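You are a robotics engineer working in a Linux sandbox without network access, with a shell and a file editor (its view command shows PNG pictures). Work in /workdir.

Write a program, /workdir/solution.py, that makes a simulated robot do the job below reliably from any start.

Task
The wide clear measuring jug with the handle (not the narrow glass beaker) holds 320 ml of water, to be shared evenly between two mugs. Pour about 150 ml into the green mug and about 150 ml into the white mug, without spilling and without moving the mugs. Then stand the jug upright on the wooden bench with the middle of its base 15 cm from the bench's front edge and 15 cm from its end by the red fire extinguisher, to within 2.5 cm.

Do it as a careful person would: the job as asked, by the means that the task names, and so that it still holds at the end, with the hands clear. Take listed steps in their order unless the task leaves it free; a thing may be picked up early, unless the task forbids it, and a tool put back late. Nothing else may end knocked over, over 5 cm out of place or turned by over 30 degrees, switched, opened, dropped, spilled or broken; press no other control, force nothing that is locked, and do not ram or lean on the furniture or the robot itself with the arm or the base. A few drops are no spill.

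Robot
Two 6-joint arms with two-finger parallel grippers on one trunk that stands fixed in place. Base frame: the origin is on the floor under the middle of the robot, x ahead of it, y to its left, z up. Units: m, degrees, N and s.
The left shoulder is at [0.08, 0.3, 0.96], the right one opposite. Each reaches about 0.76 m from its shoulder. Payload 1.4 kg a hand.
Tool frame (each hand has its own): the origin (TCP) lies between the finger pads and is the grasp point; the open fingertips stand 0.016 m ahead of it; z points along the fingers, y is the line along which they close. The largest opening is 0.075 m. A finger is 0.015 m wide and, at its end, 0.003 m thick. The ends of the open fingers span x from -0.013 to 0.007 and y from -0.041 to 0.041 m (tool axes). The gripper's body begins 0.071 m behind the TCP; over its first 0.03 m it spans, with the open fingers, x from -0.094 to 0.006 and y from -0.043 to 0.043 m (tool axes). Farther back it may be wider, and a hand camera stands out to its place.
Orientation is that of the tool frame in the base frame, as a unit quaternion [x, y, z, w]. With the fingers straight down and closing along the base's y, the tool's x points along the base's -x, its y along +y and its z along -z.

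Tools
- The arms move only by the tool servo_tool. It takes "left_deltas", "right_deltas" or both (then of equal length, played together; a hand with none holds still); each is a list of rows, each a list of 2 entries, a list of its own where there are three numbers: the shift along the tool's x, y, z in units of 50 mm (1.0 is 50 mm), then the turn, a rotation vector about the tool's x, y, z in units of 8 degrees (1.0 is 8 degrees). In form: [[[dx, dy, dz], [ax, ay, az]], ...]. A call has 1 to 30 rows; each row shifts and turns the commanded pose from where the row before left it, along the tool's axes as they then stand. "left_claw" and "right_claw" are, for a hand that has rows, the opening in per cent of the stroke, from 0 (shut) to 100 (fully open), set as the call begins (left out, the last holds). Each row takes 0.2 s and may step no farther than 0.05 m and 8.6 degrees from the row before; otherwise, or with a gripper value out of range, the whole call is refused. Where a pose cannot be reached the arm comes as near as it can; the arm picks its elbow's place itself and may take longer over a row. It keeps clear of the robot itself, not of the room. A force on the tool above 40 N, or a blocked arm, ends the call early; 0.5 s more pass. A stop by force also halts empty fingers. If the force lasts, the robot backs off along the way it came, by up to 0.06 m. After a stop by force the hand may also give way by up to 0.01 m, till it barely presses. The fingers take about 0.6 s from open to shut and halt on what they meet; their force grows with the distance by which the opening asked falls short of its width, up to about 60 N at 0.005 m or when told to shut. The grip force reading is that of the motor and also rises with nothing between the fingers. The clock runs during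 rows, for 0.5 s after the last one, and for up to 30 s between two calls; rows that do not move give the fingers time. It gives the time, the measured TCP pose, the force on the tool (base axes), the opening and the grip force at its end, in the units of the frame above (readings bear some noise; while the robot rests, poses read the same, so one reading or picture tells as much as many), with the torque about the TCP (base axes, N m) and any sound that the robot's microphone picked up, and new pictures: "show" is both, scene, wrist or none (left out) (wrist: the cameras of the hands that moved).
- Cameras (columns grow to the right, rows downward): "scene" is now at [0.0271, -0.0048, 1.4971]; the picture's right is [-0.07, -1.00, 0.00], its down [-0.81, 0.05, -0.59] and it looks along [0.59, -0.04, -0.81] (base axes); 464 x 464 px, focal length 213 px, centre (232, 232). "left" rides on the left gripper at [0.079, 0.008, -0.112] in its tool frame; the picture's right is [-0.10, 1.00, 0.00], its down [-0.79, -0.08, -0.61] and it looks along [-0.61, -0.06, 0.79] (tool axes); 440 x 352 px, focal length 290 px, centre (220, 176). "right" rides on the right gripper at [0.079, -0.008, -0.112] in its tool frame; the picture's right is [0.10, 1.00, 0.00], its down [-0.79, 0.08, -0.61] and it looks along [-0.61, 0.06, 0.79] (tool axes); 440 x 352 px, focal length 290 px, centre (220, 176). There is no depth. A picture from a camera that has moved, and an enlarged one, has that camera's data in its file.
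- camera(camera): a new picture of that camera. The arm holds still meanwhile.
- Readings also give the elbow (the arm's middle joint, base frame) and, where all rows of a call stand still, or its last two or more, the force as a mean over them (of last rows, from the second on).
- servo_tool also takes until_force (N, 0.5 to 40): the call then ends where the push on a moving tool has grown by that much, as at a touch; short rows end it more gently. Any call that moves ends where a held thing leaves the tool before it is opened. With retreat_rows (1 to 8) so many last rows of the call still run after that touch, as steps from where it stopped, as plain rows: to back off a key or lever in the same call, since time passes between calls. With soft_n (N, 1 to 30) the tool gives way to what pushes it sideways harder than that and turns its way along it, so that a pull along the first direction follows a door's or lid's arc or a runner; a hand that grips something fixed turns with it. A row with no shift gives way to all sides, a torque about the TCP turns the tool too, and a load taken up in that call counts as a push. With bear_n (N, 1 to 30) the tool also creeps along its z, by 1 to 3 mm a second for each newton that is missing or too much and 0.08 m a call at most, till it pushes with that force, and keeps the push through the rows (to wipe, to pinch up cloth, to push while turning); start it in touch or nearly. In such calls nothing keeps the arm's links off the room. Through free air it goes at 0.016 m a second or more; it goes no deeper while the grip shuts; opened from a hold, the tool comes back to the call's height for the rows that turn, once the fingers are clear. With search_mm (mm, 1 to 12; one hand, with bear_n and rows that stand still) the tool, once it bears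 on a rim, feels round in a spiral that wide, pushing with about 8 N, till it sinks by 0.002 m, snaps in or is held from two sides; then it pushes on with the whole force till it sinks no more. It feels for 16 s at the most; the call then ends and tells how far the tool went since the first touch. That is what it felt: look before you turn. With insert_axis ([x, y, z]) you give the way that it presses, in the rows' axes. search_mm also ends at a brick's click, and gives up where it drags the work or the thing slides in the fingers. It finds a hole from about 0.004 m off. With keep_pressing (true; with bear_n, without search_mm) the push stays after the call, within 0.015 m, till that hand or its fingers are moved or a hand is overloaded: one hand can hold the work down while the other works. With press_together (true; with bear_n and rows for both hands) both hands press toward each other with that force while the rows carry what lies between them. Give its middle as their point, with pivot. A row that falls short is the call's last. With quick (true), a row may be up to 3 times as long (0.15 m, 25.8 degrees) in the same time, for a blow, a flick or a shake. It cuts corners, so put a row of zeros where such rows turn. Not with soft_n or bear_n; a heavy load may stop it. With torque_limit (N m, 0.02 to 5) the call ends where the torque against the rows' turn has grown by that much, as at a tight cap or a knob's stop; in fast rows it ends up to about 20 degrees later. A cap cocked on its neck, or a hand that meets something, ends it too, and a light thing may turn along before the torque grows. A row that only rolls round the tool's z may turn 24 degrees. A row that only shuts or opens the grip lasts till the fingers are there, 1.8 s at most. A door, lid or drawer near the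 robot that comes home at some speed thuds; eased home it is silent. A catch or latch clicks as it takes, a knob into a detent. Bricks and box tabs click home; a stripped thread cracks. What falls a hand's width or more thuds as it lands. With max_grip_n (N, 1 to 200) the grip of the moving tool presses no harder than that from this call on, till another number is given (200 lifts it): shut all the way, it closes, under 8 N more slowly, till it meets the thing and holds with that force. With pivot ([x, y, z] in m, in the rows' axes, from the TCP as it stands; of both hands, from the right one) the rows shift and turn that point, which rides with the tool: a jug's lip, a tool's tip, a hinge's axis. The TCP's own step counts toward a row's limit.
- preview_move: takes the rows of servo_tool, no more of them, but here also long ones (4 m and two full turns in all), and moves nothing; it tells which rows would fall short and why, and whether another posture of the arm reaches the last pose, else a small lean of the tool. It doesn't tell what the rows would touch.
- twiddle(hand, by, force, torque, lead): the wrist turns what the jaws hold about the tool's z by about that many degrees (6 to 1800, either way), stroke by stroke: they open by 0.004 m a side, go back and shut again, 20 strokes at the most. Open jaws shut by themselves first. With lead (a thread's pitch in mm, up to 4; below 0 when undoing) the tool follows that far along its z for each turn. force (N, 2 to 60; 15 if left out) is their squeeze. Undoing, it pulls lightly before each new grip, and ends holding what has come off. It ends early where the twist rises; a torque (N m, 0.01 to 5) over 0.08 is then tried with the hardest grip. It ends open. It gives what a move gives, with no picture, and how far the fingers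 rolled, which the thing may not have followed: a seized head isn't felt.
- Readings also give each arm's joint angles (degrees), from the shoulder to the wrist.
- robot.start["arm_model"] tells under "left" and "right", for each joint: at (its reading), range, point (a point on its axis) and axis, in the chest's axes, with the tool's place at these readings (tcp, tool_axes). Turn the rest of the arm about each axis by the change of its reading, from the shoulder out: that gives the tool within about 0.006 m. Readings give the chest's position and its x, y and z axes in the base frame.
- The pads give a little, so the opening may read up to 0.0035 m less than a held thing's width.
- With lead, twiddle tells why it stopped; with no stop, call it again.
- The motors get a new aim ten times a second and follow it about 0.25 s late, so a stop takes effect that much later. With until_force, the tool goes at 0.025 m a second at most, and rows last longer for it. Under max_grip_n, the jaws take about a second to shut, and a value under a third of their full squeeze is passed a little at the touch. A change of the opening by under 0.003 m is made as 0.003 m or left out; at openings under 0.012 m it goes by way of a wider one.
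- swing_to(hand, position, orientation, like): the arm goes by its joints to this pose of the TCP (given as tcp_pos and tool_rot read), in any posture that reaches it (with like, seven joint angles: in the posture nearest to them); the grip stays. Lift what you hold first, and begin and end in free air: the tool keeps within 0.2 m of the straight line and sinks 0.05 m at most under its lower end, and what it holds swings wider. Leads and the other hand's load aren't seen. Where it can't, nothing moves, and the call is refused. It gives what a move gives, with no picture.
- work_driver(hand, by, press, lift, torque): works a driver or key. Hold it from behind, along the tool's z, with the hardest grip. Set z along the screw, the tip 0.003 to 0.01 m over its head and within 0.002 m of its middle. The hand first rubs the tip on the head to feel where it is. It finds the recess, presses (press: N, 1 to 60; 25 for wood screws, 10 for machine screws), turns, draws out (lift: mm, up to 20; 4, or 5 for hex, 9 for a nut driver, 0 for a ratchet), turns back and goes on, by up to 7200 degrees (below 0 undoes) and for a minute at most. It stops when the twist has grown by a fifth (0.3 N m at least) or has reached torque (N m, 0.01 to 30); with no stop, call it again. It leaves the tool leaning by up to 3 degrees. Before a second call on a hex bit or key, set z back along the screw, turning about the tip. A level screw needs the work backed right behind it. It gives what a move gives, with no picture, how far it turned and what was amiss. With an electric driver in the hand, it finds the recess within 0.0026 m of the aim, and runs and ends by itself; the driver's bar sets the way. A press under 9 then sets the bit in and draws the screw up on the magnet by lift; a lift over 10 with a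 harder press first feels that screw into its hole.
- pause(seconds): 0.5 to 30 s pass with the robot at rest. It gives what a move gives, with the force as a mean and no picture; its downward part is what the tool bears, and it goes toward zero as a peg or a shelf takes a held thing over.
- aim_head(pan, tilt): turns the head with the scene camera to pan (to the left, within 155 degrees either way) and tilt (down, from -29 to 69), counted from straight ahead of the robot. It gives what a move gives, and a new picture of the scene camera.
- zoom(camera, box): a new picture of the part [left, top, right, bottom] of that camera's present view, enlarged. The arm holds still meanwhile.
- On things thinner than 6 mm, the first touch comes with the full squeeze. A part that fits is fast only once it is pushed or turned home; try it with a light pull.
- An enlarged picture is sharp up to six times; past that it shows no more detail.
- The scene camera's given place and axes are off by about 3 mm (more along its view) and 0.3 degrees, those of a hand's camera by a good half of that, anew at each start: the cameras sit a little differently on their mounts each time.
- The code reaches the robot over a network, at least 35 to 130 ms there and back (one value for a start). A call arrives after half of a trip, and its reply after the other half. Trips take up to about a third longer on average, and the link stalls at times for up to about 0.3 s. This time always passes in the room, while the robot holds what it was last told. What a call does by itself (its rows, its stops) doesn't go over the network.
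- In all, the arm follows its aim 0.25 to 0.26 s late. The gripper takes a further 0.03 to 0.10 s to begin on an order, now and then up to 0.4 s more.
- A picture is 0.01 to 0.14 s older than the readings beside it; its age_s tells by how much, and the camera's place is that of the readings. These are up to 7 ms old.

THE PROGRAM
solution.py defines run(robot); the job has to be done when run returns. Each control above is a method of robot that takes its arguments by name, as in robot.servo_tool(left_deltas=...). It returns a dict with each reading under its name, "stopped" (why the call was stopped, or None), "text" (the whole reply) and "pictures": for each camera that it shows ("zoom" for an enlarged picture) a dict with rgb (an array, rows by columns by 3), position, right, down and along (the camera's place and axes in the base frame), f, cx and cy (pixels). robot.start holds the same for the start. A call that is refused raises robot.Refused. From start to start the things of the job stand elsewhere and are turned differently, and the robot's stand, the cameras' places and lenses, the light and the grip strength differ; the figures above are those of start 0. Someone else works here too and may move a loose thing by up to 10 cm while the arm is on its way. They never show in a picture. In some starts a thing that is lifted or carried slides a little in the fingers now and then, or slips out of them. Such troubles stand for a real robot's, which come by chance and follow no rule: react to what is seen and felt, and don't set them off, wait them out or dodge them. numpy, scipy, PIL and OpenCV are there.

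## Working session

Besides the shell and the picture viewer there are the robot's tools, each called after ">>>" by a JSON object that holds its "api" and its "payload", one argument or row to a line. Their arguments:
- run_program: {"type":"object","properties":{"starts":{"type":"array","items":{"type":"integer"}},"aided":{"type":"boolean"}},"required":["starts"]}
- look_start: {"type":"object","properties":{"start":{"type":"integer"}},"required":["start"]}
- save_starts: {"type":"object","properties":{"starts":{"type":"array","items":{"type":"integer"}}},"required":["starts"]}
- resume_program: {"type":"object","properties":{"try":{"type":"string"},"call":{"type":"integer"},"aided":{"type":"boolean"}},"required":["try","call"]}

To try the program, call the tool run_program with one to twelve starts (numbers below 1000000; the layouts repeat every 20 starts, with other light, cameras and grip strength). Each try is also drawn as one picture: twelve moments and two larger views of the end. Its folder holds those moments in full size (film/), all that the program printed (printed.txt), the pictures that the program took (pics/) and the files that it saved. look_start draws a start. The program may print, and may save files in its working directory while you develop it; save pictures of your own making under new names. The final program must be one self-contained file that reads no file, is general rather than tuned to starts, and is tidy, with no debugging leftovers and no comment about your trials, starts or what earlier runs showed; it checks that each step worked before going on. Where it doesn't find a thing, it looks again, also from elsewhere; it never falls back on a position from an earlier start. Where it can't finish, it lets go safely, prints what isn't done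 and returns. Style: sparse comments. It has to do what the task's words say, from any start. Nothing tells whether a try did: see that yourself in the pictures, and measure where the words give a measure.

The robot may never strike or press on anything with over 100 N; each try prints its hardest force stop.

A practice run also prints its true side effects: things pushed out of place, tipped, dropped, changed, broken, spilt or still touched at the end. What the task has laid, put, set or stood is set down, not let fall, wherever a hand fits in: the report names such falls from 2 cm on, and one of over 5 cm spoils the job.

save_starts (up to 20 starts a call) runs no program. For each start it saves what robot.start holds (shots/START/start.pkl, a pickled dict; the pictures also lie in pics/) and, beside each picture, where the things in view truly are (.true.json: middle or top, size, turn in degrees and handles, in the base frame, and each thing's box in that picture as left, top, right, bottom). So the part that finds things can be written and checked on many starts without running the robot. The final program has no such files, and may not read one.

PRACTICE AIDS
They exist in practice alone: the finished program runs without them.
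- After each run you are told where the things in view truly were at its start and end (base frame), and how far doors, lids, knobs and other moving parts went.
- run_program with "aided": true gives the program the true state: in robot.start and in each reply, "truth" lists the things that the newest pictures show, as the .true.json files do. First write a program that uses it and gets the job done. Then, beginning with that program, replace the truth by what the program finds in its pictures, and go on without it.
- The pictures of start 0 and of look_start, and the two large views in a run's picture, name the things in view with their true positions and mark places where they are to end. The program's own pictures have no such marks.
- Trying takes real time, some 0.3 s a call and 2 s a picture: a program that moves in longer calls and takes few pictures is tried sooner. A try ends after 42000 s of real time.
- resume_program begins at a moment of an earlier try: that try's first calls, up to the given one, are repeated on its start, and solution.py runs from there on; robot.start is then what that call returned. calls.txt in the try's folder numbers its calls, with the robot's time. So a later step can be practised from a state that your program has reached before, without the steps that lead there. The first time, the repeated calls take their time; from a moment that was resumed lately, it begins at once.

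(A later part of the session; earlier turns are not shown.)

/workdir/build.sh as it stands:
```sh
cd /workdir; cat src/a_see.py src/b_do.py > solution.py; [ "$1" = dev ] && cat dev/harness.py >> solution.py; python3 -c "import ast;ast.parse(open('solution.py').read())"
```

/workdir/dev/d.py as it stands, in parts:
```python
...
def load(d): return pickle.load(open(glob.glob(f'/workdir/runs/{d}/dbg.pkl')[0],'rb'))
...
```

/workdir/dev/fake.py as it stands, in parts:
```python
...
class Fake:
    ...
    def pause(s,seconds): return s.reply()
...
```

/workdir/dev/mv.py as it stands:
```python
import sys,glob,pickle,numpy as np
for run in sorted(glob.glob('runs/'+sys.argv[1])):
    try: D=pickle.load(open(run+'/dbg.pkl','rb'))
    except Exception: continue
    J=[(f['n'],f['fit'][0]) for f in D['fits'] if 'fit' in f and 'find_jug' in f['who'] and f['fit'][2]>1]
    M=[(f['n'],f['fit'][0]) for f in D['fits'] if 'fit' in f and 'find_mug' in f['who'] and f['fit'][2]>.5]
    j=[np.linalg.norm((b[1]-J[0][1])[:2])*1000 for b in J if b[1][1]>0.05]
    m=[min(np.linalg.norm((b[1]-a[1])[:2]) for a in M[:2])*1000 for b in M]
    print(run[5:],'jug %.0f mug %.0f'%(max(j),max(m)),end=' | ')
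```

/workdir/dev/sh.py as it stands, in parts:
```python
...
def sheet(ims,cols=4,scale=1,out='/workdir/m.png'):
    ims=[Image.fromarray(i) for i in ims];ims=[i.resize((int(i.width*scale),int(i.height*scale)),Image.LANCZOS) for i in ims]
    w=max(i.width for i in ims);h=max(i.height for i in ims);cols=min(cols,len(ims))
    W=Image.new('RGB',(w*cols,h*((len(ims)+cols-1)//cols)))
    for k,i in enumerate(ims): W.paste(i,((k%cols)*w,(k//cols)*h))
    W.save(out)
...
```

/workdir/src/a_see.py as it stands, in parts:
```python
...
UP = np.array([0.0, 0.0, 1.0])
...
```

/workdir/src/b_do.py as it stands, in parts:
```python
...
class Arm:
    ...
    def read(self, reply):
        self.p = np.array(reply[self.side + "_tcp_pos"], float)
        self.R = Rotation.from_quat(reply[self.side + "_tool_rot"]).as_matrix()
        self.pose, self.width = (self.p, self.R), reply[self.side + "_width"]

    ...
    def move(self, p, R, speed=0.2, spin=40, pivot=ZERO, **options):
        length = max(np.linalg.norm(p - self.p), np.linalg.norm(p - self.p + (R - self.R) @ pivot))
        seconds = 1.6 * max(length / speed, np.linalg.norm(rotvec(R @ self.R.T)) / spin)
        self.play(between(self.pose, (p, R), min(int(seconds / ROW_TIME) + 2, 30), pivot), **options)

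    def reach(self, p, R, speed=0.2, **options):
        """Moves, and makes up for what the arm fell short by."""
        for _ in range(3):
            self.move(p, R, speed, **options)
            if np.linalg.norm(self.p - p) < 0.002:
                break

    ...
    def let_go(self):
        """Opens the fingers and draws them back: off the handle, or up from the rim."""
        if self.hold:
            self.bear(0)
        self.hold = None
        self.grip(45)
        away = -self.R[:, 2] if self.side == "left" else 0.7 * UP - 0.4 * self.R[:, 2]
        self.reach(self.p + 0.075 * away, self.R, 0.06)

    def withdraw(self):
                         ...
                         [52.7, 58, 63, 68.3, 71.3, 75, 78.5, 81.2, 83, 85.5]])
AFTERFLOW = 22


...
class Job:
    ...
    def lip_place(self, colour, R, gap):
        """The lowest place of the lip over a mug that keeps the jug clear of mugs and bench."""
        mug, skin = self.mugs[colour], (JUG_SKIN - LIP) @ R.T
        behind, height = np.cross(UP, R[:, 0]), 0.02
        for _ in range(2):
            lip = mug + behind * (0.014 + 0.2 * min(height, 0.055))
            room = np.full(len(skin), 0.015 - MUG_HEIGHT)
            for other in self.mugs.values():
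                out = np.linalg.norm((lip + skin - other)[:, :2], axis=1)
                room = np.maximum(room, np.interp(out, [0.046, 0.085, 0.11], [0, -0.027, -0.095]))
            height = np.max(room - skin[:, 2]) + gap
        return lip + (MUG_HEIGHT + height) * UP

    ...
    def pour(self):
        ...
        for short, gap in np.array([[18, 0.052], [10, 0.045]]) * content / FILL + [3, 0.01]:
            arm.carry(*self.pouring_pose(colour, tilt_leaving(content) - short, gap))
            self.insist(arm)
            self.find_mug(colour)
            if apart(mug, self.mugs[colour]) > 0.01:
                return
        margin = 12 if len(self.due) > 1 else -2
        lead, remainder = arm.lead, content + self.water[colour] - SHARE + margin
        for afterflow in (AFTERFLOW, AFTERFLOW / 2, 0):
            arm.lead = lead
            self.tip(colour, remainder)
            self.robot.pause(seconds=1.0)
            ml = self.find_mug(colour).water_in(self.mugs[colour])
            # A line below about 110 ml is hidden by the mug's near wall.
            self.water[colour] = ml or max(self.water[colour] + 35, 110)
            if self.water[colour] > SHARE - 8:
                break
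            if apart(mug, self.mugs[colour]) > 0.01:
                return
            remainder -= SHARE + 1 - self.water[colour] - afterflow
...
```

View /workdir/m.png

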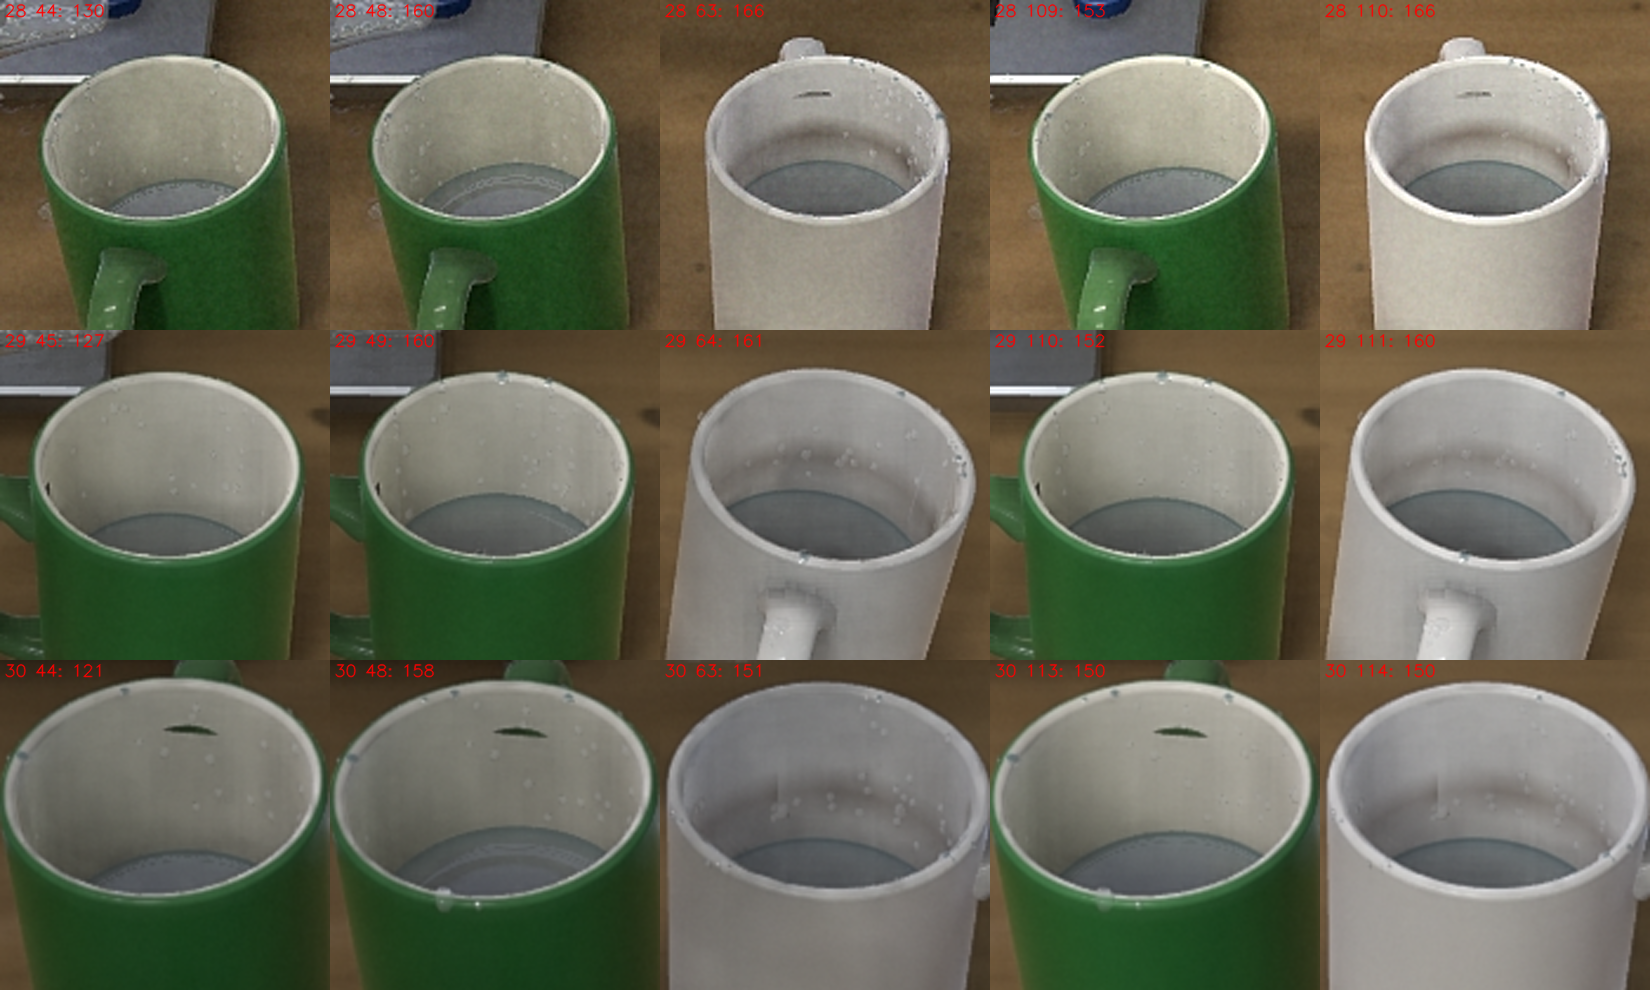

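```bash
cd /workdir && python3 - <<'E'
s=open('src/b_do.py').read()
def rep(a,b):
    global s
    assert s.count(a)==1,a
    s=s.replace(a,b)
rep("""        away = -self.R[:, 2] if self.side == "left" else 0.7 * UP - 0.4 * self.R[:, 2]
        self.reach(self.p + 0.075 * away, self.R, 0.06)
""","""        away = -self.R[:, 2] if self.side == "left" else 0.4 * UP - 0.75 * self.R[:, 2]
        self.move(self.p + 0.08 * away, self.R, 0.06)
""")
rep("lip = mug + behind * (0.014 + 0.2 * min(height, 0.055))","lip = mug + behind * (0.014 + 0.2 * min(height, 0.055)) - 0.005 * R[:, 0]")
rep("""        for afterflow in (AFTERFLOW, AFTERFLOW / 2, 0):
""","""        # Tipped as far a second time, the jug still gives this much more.
        for afterflow in (5 + 0.095 * remainder) * np.array([1, 0.4, 0]):
""")
rep("AFTERFLOW = 22\n","")
rep("self.robot.pause(seconds=1.0)","self.robot.pause(seconds=3.0)")
open('src/b_do.py','w').write(s)
E
sh build.sh && python3 dev/fake.py "[0,9,10]" 2>&1 | tail -12; sh build.sh dev
```

```text
Done: the green mug holds about 138 ml.
Done: the white mug holds about 160 ml.
Done: the jug stands 0 mm from its place.
0 calls 42 clear 12 ik 0.0 q4min 54 j5 59 j7 84 
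Done: the green mug holds about 139 ml.
Done: the white mug holds about 159 ml.
Done: the jug stands 0 mm from its place.
9 calls 42 clear 12 ik 0.0 q4min 48 j5 60 j7 84 16l17:22 17l4:23 18l30:27 19l24:29
Done: the green mug holds about 136 ml.
Done: the white mug holds about 154 ml.
Done: the jug stands 0 mm from its place.
10 calls 42 clear 12 ik 0.0 q4min 47 j5 61 j7 82 16l17:25 17l4:26 18l30:30 35r19:28 36r4:22 37r4:23 38r4:28 39r8:29 40r7:29 41r13:29
```

>>> {"api": "run_program", "payload": {
  "starts": [40100,5221,77342,903,12347,650011,332,88874,4015,123457,598,999999]
}}

```text
start 40100: the program ran to its end; ended at 217 s after 110 calls; force stops 0; side effects: none; picture: runs/018_start40100/film.png
truly, at the start (base frame, m): measuring jug middle [0.61, 0.197, 0.932], turned 90.0 degrees; mug middle [0.605, -0.003, 0.907], turned -131.0 degrees; mug middle [0.541, -0.139, 0.907], turned 165.0 degrees; wash bench top [0.79, 0.11, 0.86], turned -90.0 degrees; lab beaker middle [0.58, 0.35, 0.907], turned 90.0 degrees; spray nozzle middle [0.56, 0.48, 0.875], turned 90.0 degrees; kettle switch middle [0.803, -0.227, 0.898], turned to 0.0 degrees (shut 0.0, open 14.0); nozzle rig hood middle [0.789, 0.271, 1.051], turned to -0.0 degrees (shut 0.0, open 100.0)
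truly, at the end (base frame, m): measuring jug middle [0.641, -0.29, 0.932], turned 26.0 degrees; mug middle [0.605, -0.003, 0.907], turned -131.0 degrees; mug middle [0.541, -0.139, 0.907], turned 165.0 degrees; wash bench top [0.79, 0.11, 0.86], turned -90.0 degrees; lab beaker middle [0.58, 0.35, 0.907], turned 90.0 degrees; spray nozzle middle [0.56, 0.48, 0.875], turned 90.0 degrees; teaspoon middle [0.66, 0.45, 0.867], turned -180.0 degrees; spray nozzle middle [0.56, 0.6, 0.875], turned 90.0 degrees; nozzle rig hood middle [0.789, 0.271, 1.051], turned to -0.0 degrees (shut 0.0, open 100.0)
truly, parts that move: kettle switch turns from 0 (shut) to 14 (open) degrees: 0 at the start, 0 to 0 on the way, 0 at the end; nozzle rig hood turns from 0 (shut) to 100 (open) degrees: -0 at the start, -0 to -0 on the way, -0 at the end; ultrasonic bath start button slides from 0 (shut) to 4 (open) mm: -0 at the start, -0 to -0 on the way, -0 at the end; nozzle rig pump button slides from 0 (shut) to 4 (open) mm: -0 at the start, -0 to -0 on the way, -0 at the end; kettle lid turns from 0 (shut) to 82 (open) degrees: -0 at the start, -0 to -0 on the way, -0 at the end
Done: the green mug holds about 152 ml.
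Done: the white mug holds about 149 ml.
Done: the jug stands 3 mm from its place.
WATERS g182 127 g180 152 w16 149
FINAL [152, 149] time 212.2 widths 96 96 96 96 96 96 96 96 96 92 92 76 72

start 5221: the program ran to its end; ended at 232 s after 113 calls; force stops 0; side effects: none; picture: runs/018_start5221/film.png
truly, at the start (base frame, m): measuring jug middle [0.586, 0.199, 0.932], turned 90.0 degrees; mug middle [0.6, 0.016, 0.907], turned 164.0 degrees; mug middle [0.548, -0.116, 0.907], turned 162.0 degrees; wash bench top [0.79, 0.11, 0.86], turned -90.0 degrees; lab beaker middle [0.58, 0.35, 0.907], turned 90.0 degrees; spray nozzle middle [0.56, 0.48, 0.875], turned 90.0 degrees; teaspoon middle [0.66, 0.45, 0.867], turned -180.0 degrees; spray nozzle middle [0.56, 0.54, 0.875], turned 90.0 degrees; nozzle rig hood middle [0.789, 0.271, 1.051], turned to -0.0 degrees (shut 0.0, open 100.0)
truly, at the end (base frame, m): measuring jug middle [0.643, -0.289, 0.932], turned 29.0 degrees; mug middle [0.6, 0.016, 0.907], turned 164.0 degrees; mug middle [0.548, -0.116, 0.907], turned 162.0 degrees; wash bench top [0.79, 0.11, 0.86], turned -90.0 degrees; lab beaker middle [0.58, 0.35, 0.907], turned 90.0 degrees; spray nozzle middle [0.56, 0.48, 0.875], turned 90.0 degrees; teaspoon middle [0.66, 0.45, 0.867], turned -180.0 degrees; nozzle rig hood middle [0.789, 0.271, 1.051], turned to -0.0 degrees (shut 0.0, open 100.0)
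truly, parts that move: nozzle rig hood turns from 0 (shut) to 100 (open) degrees: -0 at the start, -0 to -0 on the way, -0 at the end; ultrasonic bath start button slides from 0 (shut) to 4 (open) mm: -0 at the start, -0 to -0 on the way, -0 at the end; nozzle rig pump button slides from 0 (shut) to 4 (open) mm: -0 at the start, -0 to -0 on the way, -0 at the end; kettle lid turns from 0 (shut) to 82 (open) degrees: -0 at the start, -0 to -0 on the way, -0 at the end; kettle switch turns from 0 (shut) to 14 (open) degrees: 0 at the start, 0 to 0 on the way, 0 at the end
STOPPED 38 stopped in row 6 (left hand): the arm was blocked; the comma
Done: the green mug holds about 146 ml.
Done: the white mug holds about 155 ml.
Done: the jug stands 1 mm from its place.
WATERS g182 125 g178 146 w22 131 w9 156
FINAL [146, 156] time 227.4 widths 100 97 97 97 96 95 95 95 95 95 95 95 75 73

start 77342: the program ran to its end; ended at 217 s after 108 calls; force stops 0; side effects: none; picture: runs/018_start77342/film.png
truly, at the start (base frame, m): measuring jug middle [0.615, 0.284, 0.932], turned 90.0 degrees; mug middle [0.59, 0.118, 0.907], turned 90.0 degrees; mug middle [0.592, -0.026, 0.907], turned -31.0 degrees; wash bench top [0.79, 0.21, 0.86], turned -90.0 degrees; lab beaker middle [0.58, 0.45, 0.907], turned 90.0 degrees; nozzle rig hood middle [0.789, 0.371, 1.051], turned to -0.0 degrees (shut 0.0, open 100.0); kettle switch middle [0.803, -0.127, 0.898], turned to 0.0 degrees (shut 0.0, open 14.0)
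truly, at the end (base frame, m): measuring jug middle [0.64, -0.193, 0.932], turned 26.0 degrees; mug middle [0.59, 0.118, 0.907], turned 90.0 degrees; mug middle [0.592, -0.026, 0.907], turned -31.0 degrees; wash bench top [0.79, 0.21, 0.86], turned -90.0 degrees; lab beaker middle [0.58, 0.45, 0.907], turned 90.0 degrees; spray nozzle middle [0.56, 0.58, 0.875], turned 90.0 degrees; teaspoon middle [0.66, 0.55, 0.867], turned -180.0 degrees; spray nozzle middle [0.56, 0.64, 0.875], turned 90.0 degrees; spray nozzle middle [0.56, 0.7, 0.875], turned 90.0 degrees; nozzle rig hood middle [0.789, 0.371, 1.051], turned to -0.0 degrees (shut 0.0, open 100.0)
truly, parts that move: nozzle rig hood turns from 0 (shut) to 100 (open) degrees: -0 at the start, -0 to -0 on the way, -0 at the end; kettle switch turns from 0 (shut) to 14 (open) degrees: 0 at the start, 0 to 0 on the way, 0 at the end; nozzle rig pump button slides from 0 (shut) to 4 (open) mm: -0 at the start, -0 to -0 on the way, -0 at the end; ultrasonic bath timer dial turns from 0 (shut) to 90 (open) degrees: 0 at the start, 0 to 0 on the way, 0 at the end; kettle lid turns from 0 (shut) to 82 (open) degrees: -0 at the start, -0 to -0 on the way, -0 at the end
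STOPPED 34 stopped in row 20 (left hand): the arm was blocked; the comm
STOPPED 38 stopped in row 7 (left hand): the arm was blocked; the comma
Done: the green mug holds about 155 ml.
Done: the white mug holds about 153 ml.
Done: the jug stands 3 mm from its place.
WATERS g182 141 g195 156 w12 154
FINAL [156, 154] time 212.4 widths 96 96 96 96 92 92 92 92 92 92 92 79 79

start 903: the program ran to its end; ended at 219 s after 110 calls; force stops 0; side effects: none; picture: runs/018_start903/film.png
truly, at the start (base frame, m): measuring jug middle [0.581, 0.18, 0.932], turned 90.0 degrees; mug middle [0.561, 0.015, 0.907], turned -179.0 degrees; mug middle [0.586, -0.106, 0.907], turned 13.0 degrees; wash bench top [0.79, 0.11, 0.86], turned -90.0 degrees; lab beaker middle [0.58, 0.35, 0.907], turned 90.0 degrees; spray nozzle middle [0.56, 0.48, 0.875], turned 90.0 degrees; nozzle rig hood middle [0.789, 0.271, 1.051], turned to -0.0 degrees (shut 0.0, open 100.0)
truly, at the end (base frame, m): measuring jug middle [0.641, -0.289, 0.932], turned 26.0 degrees; mug middle [0.561, 0.015, 0.907], turned -179.0 degrees; mug middle [0.586, -0.106, 0.907], turned 13.0 degrees; wash bench top [0.79, 0.11, 0.86], turned -90.0 degrees; lab beaker middle [0.58, 0.35, 0.907], turned 90.0 degrees; spray nozzle middle [0.56, 0.48, 0.875], turned 90.0 degrees; teaspoon middle [0.66, 0.45, 0.867], turned -180.0 degrees; nozzle rig hood middle [0.789, 0.271, 1.051], turned to -0.0 degrees (shut 0.0, open 100.0)
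truly, parts that move: nozzle rig hood turns from 0 (shut) to 100 (open) degrees: -0 at the start, -0 to -0 on the way, -0 at the end; ultrasonic bath start button slides from 0 (shut) to 4 (open) mm: -0 at the start, -0 to -0 on the way, -0 at the end; nozzle rig pump button slides from 0 (shut) to 4 (open) mm: -0 at the start, -0 to -0 on the way, -0 at the end; kettle lid turns from 0 (shut) to 82 (open) degrees: -0 at the start, -0 to -0 on the way, -0 at the end; kettle switch turns from 0 (shut) to 14 (open) degrees: 0 at the start, 0 to 0 on the way, 0 at the end
Done: the green mug holds about 148 ml.
Done: the white mug holds about 143 ml.
Done: the jug stands 3 mm from its place.
WATERS g182 116 g170 148 w20 143
FINAL [148, 143] time 214.0 widths 97 97 97 97 97 97 97 97 95 95 95 71 71

start 12347: the program ran to its end; ended at 220 s after 113 calls; force stops 0; side effects: none; picture: runs/018_start12347/film.png
truly, at the start (base frame, m): measuring jug middle [0.583, 0.197, 0.932], turned 90.0 degrees; mug middle [0.583, 0.017, 0.907], turned 164.0 degrees; mug middle [0.549, -0.113, 0.907], turned -96.0 degrees; wash bench top [0.79, 0.11, 0.86], turned -90.0 degrees; lab beaker middle [0.58, 0.35, 0.907], turned 90.0 degrees; spray nozzle middle [0.56, 0.48, 0.875], turned 90.0 degrees; nozzle rig hood middle [0.789, 0.271, 1.051], turned to -0.0 degrees (shut 0.0, open 100.0)
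truly, at the end (base frame, m): measuring jug middle [0.647, -0.292, 0.932], turned 30.0 degrees; mug middle [0.583, 0.017, 0.907], turned 164.0 degrees; mug middle [0.549, -0.113, 0.907], turned -96.0 degrees; wash bench top [0.79, 0.11, 0.86], turned -90.0 degrees; lab beaker middle [0.58, 0.35, 0.907], turned 90.0 degrees; spray nozzle middle [0.56, 0.48, 0.875], turned 90.0 degrees; teaspoon middle [0.66, 0.45, 0.867], turned -180.0 degrees; nozzle rig hood middle [0.789, 0.271, 1.051], turned to -0.0 degrees (shut 0.0, open 100.0)
truly, parts that move: nozzle rig hood turns from 0 (shut) to 100 (open) degrees: -0 at the start, -0 to -0 on the way, -0 at the end; ultrasonic bath start button slides from 0 (shut) to 4 (open) mm: -0 at the start, -0 to -0 on the way, -0 at the end; nozzle rig pump button slides from 0 (shut) to 4 (open) mm: -0 at the start, -0 to -0 on the way, -0 at the end; kettle lid turns from 0 (shut) to 82 (open) degrees: -0 at the start, -0 to -0 on the way, -0 at the end; kettle switch turns from 0 (shut) to 14 (open) degrees: 0 at the start, 0 to 0 on the way, 0 at the end
Done: the green mug holds about 152 ml.
Done: the white mug holds about 152 ml.
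Done: the jug stands 3 mm from its place.
WATERS g182 135 g188 153 w15 139 w9 153
FINAL [152, 153] time 215.4 widths 92 92 92 92 92 92 92 92 87 87 87 87 78 76

start 650011: the program ran to its end; ended at 228 s after 112 calls; force stops 0; side effects: none; picture: runs/018_start650011/film.png
truly, at the start (base frame, m): measuring jug middle [0.601, 0.238, 0.932], turned 90.0 degrees; mug middle [0.588, 0.057, 0.907], turned -172.0 degrees; mug middle [0.539, -0.088, 0.907], turned 170.0 degrees; wash bench top [0.79, 0.16, 0.86], turned -90.0 degrees; teaspoon middle [0.66, 0.5, 0.867], turned -180.0 degrees; nozzle rig hood middle [0.789, 0.321, 1.051], turned to -0.0 degrees (shut 0.0, open 100.0)
truly, at the end (base frame, m): measuring jug middle [0.643, -0.243, 0.932], turned 24.0 degrees; mug middle [0.588, 0.057, 0.907], turned -172.0 degrees; mug middle [0.539, -0.088, 0.907], turned 171.0 degrees; wash bench top [0.79, 0.16, 0.86], turned -90.0 degrees; lab beaker middle [0.58, 0.4, 0.907], turned 90.0 degrees; spray nozzle middle [0.56, 0.53, 0.875], turned 90.0 degrees; teaspoon middle [0.66, 0.5, 0.867], turned -180.0 degrees; spray nozzle middle [0.56, 0.65, 0.875], turned 90.0 degrees; nozzle rig hood middle [0.789, 0.321, 1.051], turned to -0.0 degrees (shut 0.0, open 100.0)
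truly, parts that move: nozzle rig hood turns from 0 (shut) to 100 (open) degrees: -0 at the start, -0 to -0 on the way, -0 at the end; nozzle rig pump button slides from 0 (shut) to 4 (open) mm: -0 at the start, -0 to -0 on the way, -0 at the end; ultrasonic bath start button slides from 0 (shut) to 4 (open) mm: -0 at the start, -0 to -0 on the way, -0 at the end; kettle lid turns from 0 (shut) to 82 (open) degrees: -0 at the start, -0 to -0 on the way, -0 at the end; kettle switch turns from 0 (shut) to 14 (open) degrees: 0 at the start, 0 to 0 on the way, 0 at the end
Done: the green mug holds about 151 ml.
Done: the white mug holds about 153 ml.
Done: the jug stands 1 mm from its place.
WATERS g182 127 g180 151 w17 141 w14 154
FINAL [150, 154] time 223.7 widths 100 97 97 97 97 97 97 97 95 95 92 92 78 76

start 332: the program ran to its end; ended at 231 s after 119 calls; force stops 0; side effects: none; picture: runs/018_start332/film.png
truly, at the start (base frame, m): measuring jug middle [0.58, 0.235, 0.932], turned 90.0 degrees; mug middle [0.556, 0.04, 0.907], turned 22.0 degrees; mug middle [0.569, -0.101, 0.907], turned 7.0 degrees; wash bench top [0.79, 0.16, 0.86], turned -90.0 degrees; lab beaker middle [0.58, 0.4, 0.907], turned 90.0 degrees; spray nozzle middle [0.56, 0.53, 0.875], turned 90.0 degrees; teaspoon middle [0.66, 0.5, 0.867], turned -180.0 degrees; nozzle rig hood middle [0.789, 0.321, 1.051], turned to -0.0 degrees (shut 0.0, open 100.0)
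truly, at the end (base frame, m): measuring jug middle [0.644, -0.239, 0.932], turned 24.0 degrees; mug middle [0.556, 0.04, 0.907], turned 22.0 degrees; mug middle [0.569, -0.101, 0.907], turned 7.0 degrees; wash bench top [0.79, 0.16, 0.86], turned -90.0 degrees; lab beaker middle [0.58, 0.4, 0.907], turned 90.0 degrees; spray nozzle middle [0.56, 0.53, 0.875], turned 90.0 degrees; teaspoon middle [0.66, 0.5, 0.867], turned -180.0 degrees; spray nozzle middle [0.56, 0.65, 0.875], turned 90.0 degrees; nozzle rig hood middle [0.789, 0.321, 1.051], turned to -0.0 degrees (shut 0.0, open 100.0)
truly, parts that move: nozzle rig hood turns from 0 (shut) to 100 (open) degrees: -0 at the start, -0 to -0 on the way, -0 at the end; nozzle rig pump button slides from 0 (shut) to 4 (open) mm: -0 at the start, -0 to -0 on the way, -0 at the end; ultrasonic bath start button slides from 0 (shut) to 4 (open) mm: -0 at the start, -0 to -0 on the way, -0 at the end; kettle lid turns from 0 (shut) to 82 (open) degrees: -0 at the start, -0 to -0 on the way, -0 at the end; kettle switch turns from 0 (shut) to 14 (open) degrees: 0 at the start, 0 to 0 on the way, 0 at the end
Done: the green mug holds about 147 ml.
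Done: the white mug holds about 153 ml.
Done: the jug stands 2 mm from its place.
WATERS g182 113 g166 147 w21 141 w18 154
FINAL [147, 154] time 226.0 widths 97 97 97 97 97 94 94 94 94 92 87 87 76 74

start 88874: the program ran to its end; ended at 212 s after 107 calls; force stops 0; side effects: none; picture: runs/018_start88874/film.png
truly, at the start (base frame, m): measuring jug middle [0.603, 0.257, 0.932], turned 90.0 degrees; mug middle [0.574, 0.085, 0.907], turned -113.0 degrees; mug middle [0.584, -0.078, 0.907], turned -122.0 degrees; wash bench top [0.79, 0.16, 0.86], turned -90.0 degrees; lab beaker middle [0.58, 0.4, 0.907], turned 90.0 degrees; teaspoon middle [0.66, 0.5, 0.867], turned -180.0 degrees; nozzle rig hood middle [0.789, 0.321, 1.051], turned to -0.0 degrees (shut 0.0, open 100.0)
truly, at the end (base frame, m): measuring jug middle [0.646, -0.243, 0.932], turned 26.0 degrees; mug middle [0.574, 0.085, 0.907], turned -113.0 degrees; mug middle [0.584, -0.078, 0.907], turned -122.0 degrees; wash bench top [0.79, 0.16, 0.86], turned -90.0 degrees; lab beaker middle [0.583, 0.4, 0.907], turned 95.0 degrees; spray nozzle middle [0.56, 0.53, 0.875], turned 90.0 degrees; teaspoon middle [0.66, 0.5, 0.867], turned -180.0 degrees; nozzle rig hood middle [0.789, 0.321, 1.051], turned to -0.0 degrees (shut 0.0, open 100.0)
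truly, parts that move: nozzle rig hood turns from 0 (shut) to 100 (open) degrees: -0 at the start, -0 to -0 on the way, -0 at the end; nozzle rig pump button slides from 0 (shut) to 4 (open) mm: -0 at the start, -0 to -0 on the way, -0 at the end; ultrasonic bath start button slides from 0 (shut) to 4 (open) mm: -0 at the start, -0 to -0 on the way, -0 at the end; kettle lid turns from 0 (shut) to 82 (open) degrees: -0 at the start, -0 to -0 on the way, -0 at the end; kettle switch turns from 0 (shut) to 14 (open) degrees: 0 at the start, 0 to 0 on the way, 0 at the end
Done: the green mug holds about 150 ml.
Done: the white mug holds about 147 ml.
Done: the jug stands 1 mm from its place.
WATERS g182 121 g175 150 w18 147
FINAL [149, 147] time 208.6 widths 94 94 94 94 94 94 94 94 92 92 92 76 74

start 4015: the program ran to its end; ended at 207 s after 110 calls; force stops 0; side effects: none; picture: runs/018_start4015/film.png
truly, at the start (base frame, m): measuring jug middle [0.593, 0.243, 0.932], turned 90.0 degrees; mug middle [0.59, 0.068, 0.907], turned 90.0 degrees; mug middle [0.594, -0.063, 0.907], turned -94.0 degrees; wash bench top [0.79, 0.16, 0.86], turned -90.0 degrees; spray nozzle middle [0.56, 0.53, 0.875], turned 90.0 degrees; teaspoon middle [0.66, 0.5, 0.867], turned -180.0 degrees; kettle switch middle [0.803, -0.177, 0.898], turned to 0.0 degrees (shut 0.0, open 14.0); nozzle rig hood middle [0.789, 0.321, 1.051], turned to -0.0 degrees (shut 0.0, open 100.0)
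truly, at the end (base frame, m): measuring jug middle [0.649, -0.243, 0.932], turned 24.0 degrees; mug middle [0.59, 0.068, 0.907], turned 90.0 degrees; mug middle [0.594, -0.063, 0.907], turned -93.0 degrees; wash bench top [0.79, 0.16, 0.86], turned -90.0 degrees; lab beaker middle [0.58, 0.4, 0.907], turned 90.0 degrees; spray nozzle middle [0.56, 0.53, 0.875], turned 90.0 degrees; teaspoon middle [0.66, 0.5, 0.867], turned -180.0 degrees; nozzle rig hood middle [0.789, 0.321, 1.051], turned to -0.0 degrees (shut 0.0, open 100.0)
truly, parts that move: kettle switch turns from 0 (shut) to 14 (open) degrees: 0 at the start, 0 to 0 on the way, 0 at the end; nozzle rig hood turns from 0 (shut) to 100 (open) degrees: -0 at the start, -0 to -0 on the way, -0 at the end; ultrasonic bath start button slides from 0 (shut) to 4 (open) mm: -0 at the start, -0 to -0 on the way, -0 at the end; nozzle rig pump button slides from 0 (shut) to 4 (open) mm: -0 at the start, -0 to -0 on the way, -0 at the end; kettle lid turns from 0 (shut) to 82 (open) degrees: -0 at the start, -0 to -0 on the way, -0 at the end
Done: the green mug holds about 154 ml.
Done: the white mug holds about 152 ml.
Done: the jug stands 6 mm from its place.
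WATERS g182 134 g187 155 w13 153
FINAL [155, 152] time 203.2 widths 96 96 96 96 93 93 90 90 87 87 87 71 71

start 123457: the program ran to its end; ended at 222 s after 111 calls; force stops 0; side effects: none; picture: runs/018_start123457/film.png
truly, at the start (base frame, m): measuring jug middle [0.614, 0.246, 0.932], turned 90.0 degrees; mug middle [0.606, 0.07, 0.907], turned -77.0 degrees; mug middle [0.566, -0.072, 0.907], turned -77.0 degrees; wash bench top [0.79, 0.16, 0.86], turned -90.0 degrees; lab beaker middle [0.58, 0.4, 0.907], turned 90.0 degrees; teaspoon middle [0.66, 0.5, 0.867], turned -180.0 degrees; kettle switch middle [0.803, -0.177, 0.898], turned to 0.0 degrees (shut 0.0, open 14.0); nozzle rig hood middle [0.789, 0.321, 1.051], turned to -0.0 degrees (shut 0.0, open 100.0)
truly, at the end (base frame, m): measuring jug middle [0.64, -0.242, 0.932], turned 24.0 degrees; mug middle [0.606, 0.07, 0.907], turned -77.0 degrees; mug middle [0.566, -0.072, 0.907], turned -77.0 degrees; wash bench top [0.79, 0.16, 0.86], turned -90.0 degrees; lab beaker middle [0.58, 0.4, 0.907], turned 90.0 degrees; spray nozzle middle [0.56, 0.53, 0.875], turned 90.0 degrees; teaspoon middle [0.66, 0.5, 0.867], turned -180.0 degrees; spray nozzle middle [0.56, 0.65, 0.875], turned 90.0 degrees; nozzle rig hood middle [0.789, 0.321, 1.051], turned to -0.0 degrees (shut 0.0, open 100.0)
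truly, parts that move: kettle switch turns from 0 (shut) to 14 (open) degrees: 0 at the start, 0 to 0 on the way, 0 at the end; nozzle rig hood turns from 0 (shut) to 100 (open) degrees: -0 at the start, -0 to -0 on the way, -0 at the end; nozzle rig pump button slides from 0 (shut) to 4 (open) mm: -0 at the start, -0 to -0 on the way, -0 at the end; ultrasonic bath timer dial turns from 0 (shut) to 90 (open) degrees: 0 at the start, 0 to 0 on the way, 0 at the end; ultrasonic bath start button slides from 0 (shut) to 4 (open) mm: -0 at the start, -0 to -0 on the way, -0 at the end; kettle lid turns from 0 (shut) to 82 (open) degrees: -0 at the start, -0 to -0 on the way, -0 at the end
Done: the green mug holds about 148 ml.
Done: the white mug holds about 152 ml.
Done: the jug stands 4 mm from its place.
WATERS g182 122 g175 148 w20 141 w17 152
FINAL [147, 152] time 218.4 widths 97 97 97 97 97 97 97 97 94 94 94 94 74 70

start 598: the program ran to its end; ended at 221 s after 115 calls; force stops 0; side effects: none; picture: runs/018_start598/film.png
truly, at the start (base frame, m): measuring jug middle [0.603, 0.25, 0.932], turned 90.0 degrees; mug middle [0.581, 0.078, 0.907], turned 170.0 degrees; mug middle [0.569, -0.066, 0.907], turned 167.0 degrees; wash bench top [0.79, 0.16, 0.86], turned -90.0 degrees; lab beaker middle [0.58, 0.4, 0.907], turned 90.0 degrees; spray nozzle middle [0.56, 0.53, 0.875], turned 90.0 degrees; teaspoon middle [0.66, 0.5, 0.867], turned -180.0 degrees; kettle switch middle [0.803, -0.177, 0.898], turned to 0.0 degrees (shut 0.0, open 14.0); nozzle rig hood middle [0.789, 0.321, 1.051], turned to -0.0 degrees (shut 0.0, open 100.0)
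truly, at the end (base frame, m): measuring jug middle [0.637, -0.243, 0.932], turned 25.0 degrees; mug middle [0.581, 0.078, 0.907], turned 170.0 degrees; mug middle [0.569, -0.066, 0.907], turned 167.0 degrees; wash bench top [0.79, 0.16, 0.86], turned -90.0 degrees; lab beaker middle [0.582, 0.4, 0.907], turned 93.0 degrees; spray nozzle middle [0.56, 0.53, 0.875], turned 90.0 degrees; teaspoon middle [0.66, 0.5, 0.867], turned -180.0 degrees; spray nozzle middle [0.56, 0.65, 0.875], turned 90.0 degrees; nozzle rig hood middle [0.789, 0.321, 1.051], turned to -0.0 degrees (shut 0.0, open 100.0)
truly, parts that move: kettle switch turns from 0 (shut) to 14 (open) degrees: 0 at the start, 0 to 0 on the way, 0 at the end; nozzle rig hood turns from 0 (shut) to 100 (open) degrees: -0 at the start, -0 to -0 on the way, -0 at the end; nozzle rig pump button slides from 0 (shut) to 4 (open) mm: -0 at the start, -0 to -0 on the way, -0 at the end; ultrasonic bath timer dial turns from 0 (shut) to 90 (open) degrees: 0 at the start, 0 to 0 on the way, 0 at the end; ultrasonic bath start button slides from 0 (shut) to 4 (open) mm: -0 at the start, -0 to -0 on the way, -0 at the end; kettle lid turns from 0 (shut) to 82 (open) degrees: -0 at the start, -0 to -0 on the way, -0 at the end
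Done: the green mug holds about 152 ml.
Done: the white mug holds about 152 ml.
Done: the jug stands 8 mm from its place.
WATERS g182 128 g181 153 w15 141 w12 152
FINAL [152, 152] time 216.2 widths 101 97 98 98 98 97 97 97 96 95 95 96 74 74

start 999999: the program ran to its end; ended at 211 s after 109 calls; force stops 0; side effects: none; picture: runs/018_start999999/film.png
truly, at the start (base frame, m): measuring jug middle [0.583, 0.269, 0.932], turned 90.0 degrees; mug middle [0.563, 0.115, 0.907], turned -167.0 degrees; mug middle [0.61, -0.022, 0.907], turned -87.0 degrees; wash bench top [0.79, 0.21, 0.86], turned -90.0 degrees; lab beaker middle [0.58, 0.45, 0.907], turned 90.0 degrees; nozzle rig hood middle [0.789, 0.371, 1.051], turned to -0.0 degrees (shut 0.0, open 100.0); kettle switch middle [0.803, -0.127, 0.898], turned to 0.0 degrees (shut 0.0, open 14.0)
truly, at the end (base frame, m): measuring jug middle [0.632, -0.195, 0.932], turned 25.0 degrees; mug middle [0.563, 0.115, 0.907], turned -167.0 degrees; mug middle [0.61, -0.022, 0.907], turned -87.0 degrees; wash bench top [0.79, 0.21, 0.86], turned -90.0 degrees; lab beaker middle [0.58, 0.45, 0.907], turned 90.0 degrees; teaspoon middle [0.66, 0.55, 0.867], turned -180.0 degrees; spray nozzle middle [0.56, 0.64, 0.875], turned 90.0 degrees; spray nozzle middle [0.56, 0.7, 0.875], turned 90.0 degrees; nozzle rig hood middle [0.789, 0.371, 1.051], turned to -0.0 degrees (shut 0.0, open 100.0)
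truly, parts that move: nozzle rig hood turns from 0 (shut) to 100 (open) degrees: -0 at the start, -0 to -0 on the way, -0 at the end; kettle switch turns from 0 (shut) to 14 (open) degrees: 0 at the start, 0 to 0 on the way, 0 at the end; nozzle rig pump button slides from 0 (shut) to 4 (open) mm: -0 at the start, -0 to -0 on the way, -0 at the end; ultrasonic bath timer dial turns from 0 (shut) to 90 (open) degrees: 0 at the start, 0 to 0 on the way, 0 at the end; kettle lid turns from 0 (shut) to 82 (open) degrees: -0 at the start, -0 to -0 on the way, -0 at the end
Done: the green mug holds about 152 ml.
Done: the white mug holds about 150 ml.
Done: the jug stands 12 mm from its place.
WATERS g182 130 g183 153 w15 150
FINAL [154, 150] time 207.3 widths 97 97 97 97 97 97 97 97 95 95 95 84 81
```

```bash
cd /workdir; cp src/b_do.py dev/b_do_v4.py; ls runs/018_start88874 runs/018_start88874/film runs/018_start88874/pics | head -60; sed -n 12,42p runs/018_start88874/dbg.txt | cut -c1-170; python3 dev/mv.py '018_*'
```

```text
runs/018_start88874:
calls.txt
dbg.pkl
dbg.txt
film
film.png
pics
printed.txt
solution.py

runs/018_start88874/film:
00_0s.png
01_9s.png
02_30s.png
03_42s.png
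04_62s.png
05_78s.png
06_105s.png
07_121s.png
08_148s.png
09_166s.png
10_196s.png
11_212s.png

runs/018_start88874/pics:
000_left.json
000_left.png
000_right.json
000_right.png
000_scene.json
000_scene.png
004_scene.json
004_scene.png
005_zoom.json
005_zoom.png
006_zoom.json
006_zoom.png
007_zoom.json
007_zoom.png
008_zoom.json
008_zoom.png
009_zoom.json
009_zoom.png
011_zoom.json
011_zoom.png
012_zoom.json
012_zoom.png
013_zoom.json
013_zoom.png
014_zoom.json
014_zoom.png
018_zoom.json
018_zoom.png
019_left.json
019_left.png
023_zoom.json
023_zoom.png
024_left.json
024_left.png
028_zoom.json
 16   24.6 HANDERR [-0.7  1.6 17.5] [-0.8 -4.   0. ]
 17   30.4 left 6 err [5.3 0.9 6.9] [ 0.1 -0.4  0.2] w 0.0302 
 18   31.4 left 2 err [ 0.9 -1.   0.7] [-0.1 -0.4 -0.1] w 0.0302 
 19   31.4 FIT finder<search<find_jug jug score 1.73 at [611.  240.4 862.3] moved [-0.9 -0.2  0.2] [ 0.1 -0.1 -0. ] tilt 0.1 yaw 0.6 
 20   31.4 FIT hand_error<g<take_by_handle jug score 0.54 at [610.2 243.1 834.4] moved [ 3.2  2.1 -4.4] [ 0.3 -0.8 -0. ] tilt 3.4 yaw 0.6 
 20   31.4 HANDERR [-4.8 -0.7 21.8] [-1.2 -3.2  0. ]
 21   36.9 left 4 err [-5.2 -0.6 -4.1] [-0.3  0.9 -0.2] w 0.0302 
 22   37.8 left 2 err [1.1 0.6 1. ] [-0.  -0.3  0.2] w 0.0302 
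 23   37.8 FIT finder<search<find_jug jug score 1.72 at [610.5 240.5 862.7] moved [-0.6 -0.3  0.2] [ 0.1 -0.1  0. ] tilt 0.1 yaw 0.6 
 24   42.3 left 8 err [ 0.8 -0.   3. ] [ 0.1 -1.  -0.3] w 0.0302 
 25   43.2 left 2 err [ 0.5 -0.4 -0.4] [0.1 0.1 0.2] w 0.0302 
 26   45.4 left 7 err [ 0.6 -0.3  0.6] [-0.9 -0.2  0.3] w 0.0094 
 28   49.1 left 15 err [-4.4 -0.5  0.7] [-1.4 -0.6  0.6] w 0.0094 tilt 1.5 base z 58 lead 63
 29   49.1 FIT sight<<lambda><search jug score 1.50 at [596.1 238.2 915.8] moved [ 4.5 -2.6 -7. ] [ 0.9  7.1 -1.6] tilt 6.6 yaw -0.3 
 31   53.6 left 9 err [ 6.   0.9 -2.7] [-0.   0.2 -0. ] w 0.0094 tilt 6.7 base z 128 lead 65
 32   53.6 FIT finder<search<find_mug mug score 0.78 at [591.3 100.  860.3] moved [-0.2 -0.1  0.2] [-0.  0.  0.] tilt 0.0 yaw 0.0 
 33   53.6 FIT finder<search<find_mug mug score 0.94 at [598.  -64.3 865.5] moved [-0.7  0.   0.5] [-0. -0.  0.] tilt 0.0 yaw 0.0 
 34   61.9 left 21 err [ 5.8 -0.8  7.6] [-0.5 -0.3 -0. ] w 0.0094 tilt 36.5 base z 114 lip [ 4.7 24.3 95.9] lead 57
 35   61.9 FIT sight<<lambda><search jug score 1.38 at [620.3 273.  981.7] moved [4.8 8.  5.4] [-0.2 -0.3  1.1] tilt 36.3 yaw -7.6 
 37   61.9 FIT finder<search<find_mug mug score 0.80 at [591.3 100.  860.3] moved [-0. -0.  0.] [-0.  0.  0.] tilt 0.0 yaw 0.0 
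 38   67.7 left 6 err [ 1.2  0.3 -5.2] [ 0.2  0.9 -0.1] w 0.0094 tilt 45.1 base z 101 lip [-1.2 26.  60.7] lead 62
 39   67.7 FIT sight<<lambda><search jug score 1.18 at [613.6 278.5 961.6] moved [ 4.8  2.3 -0.6] [-0.6 -0.5  1.5] tilt 44.6 yaw -7.3 
 41   67.7 FIT finder<search<find_mug mug score 0.80 at [591.4 100.  860.3] moved [ 0.1  0.  -0.1] [-0.  0. -0.] tilt 0.0 yaw -0.0 
 42   78.5 left 30 err [ 0.7 -3.8  8.4] [ 0.  -2.5 -0.3] w 0.0094 tilt 55.9 base z 123 lip [ 2.5 20.2 53.4] lead 54
 42   78.5 TIP green 182
 45   82.2 FIT finder<search<find_mug mug score 0.81 at [591.5 100.1 860.2] moved [ 0.1  0.  -0.1] [-0. -0.  0.] tilt 0.0 yaw 0.0 
 45   82.2 WATER 121.22620652039602
 46   90.6 left 30 err [ 1.  -3.5 10.7] [ 0.4 -3.  -0.3] w 0.0094 tilt 56.9 base z 127 lip [ 3.7 21.  54.3] lead 51
 46   90.6 TIP green 174.51620652039603
 49   94.2 FIT finder<search<find_mug mug score 0.82 at [591.2 100.  860.3] moved [-0.2 -0.   0.2] [-0.  0. -0.] tilt 0.0 yaw -0.0 
 49   94.2 WATER 150.08958902525228
018_start123457 jug 1 mug 0 | 018_start12347 jug 0 mug 0 | 018_start332 jug 1 mug 0 | 018_start40100 jug 1 mug 0 | 018_start4015 jug 1 mug 0 | 018_start5221 jug 1 mug 0 | 018_start598 jug 1 mug 1 | 018_start650011 jug 1 mug 0 | 018_start77342 jug 0 mug 0 | 018_start88874 jug 1 mug 1 | 018_start903 jug 2 mug 0 | 018_start999999 jug 1 mug 1 | 
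```

View /workdir/runs/018_start88874/film.png

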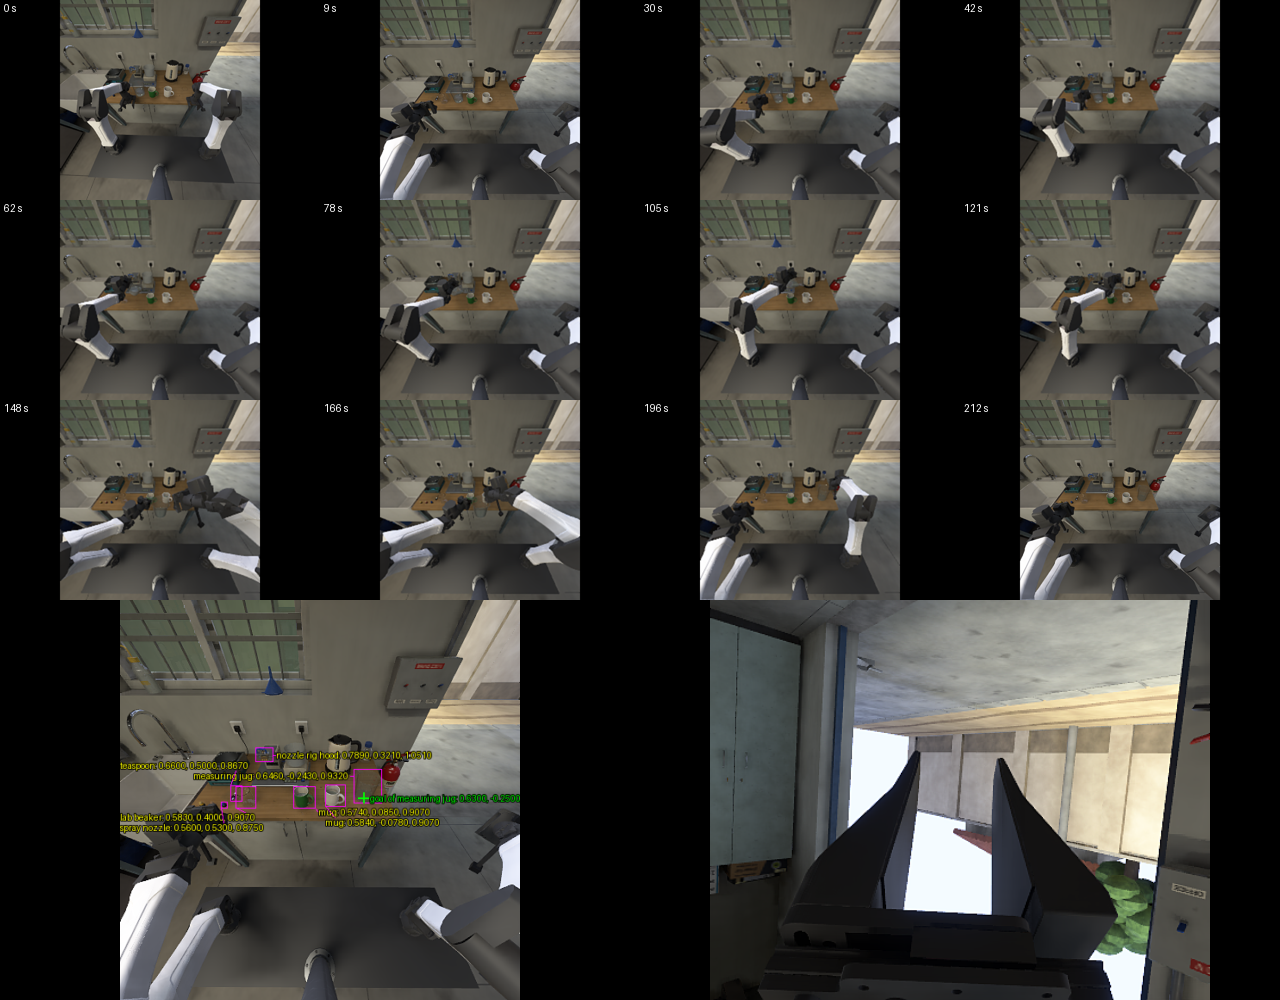

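```bash
cd /workdir && ls runs/018_start88874/pics | grep png | sed -n 14,24p; python3 - <<'E'
import sys;sys.path[:0]=['/workdir/dev','/workdir/src']
from d import *
ims=[]
for run in ('018_start88874','018_start598'):
    D=load(run)
    F=[f for f in D['fits'] if f.get('shape')=='jug_lines' and 19<=f['n']<=33]
    ims+=[f['pic']['rgb'].copy() for f in F[1:4]]+[D['hand'][0]['pic']['rgb'].copy()]
    print([f['n'] for f in F])
sheet(ims,4,1)
E
```

```text
018_zoom.png
019_left.png
023_zoom.png
024_left.png
028_zoom.png
033_left.png
036_zoom.png
037_left.png
039_zoom.png
040_zoom.png
044_zoom.png
[19, 20, 23, 29]
[20, 21, 25, 31]
```

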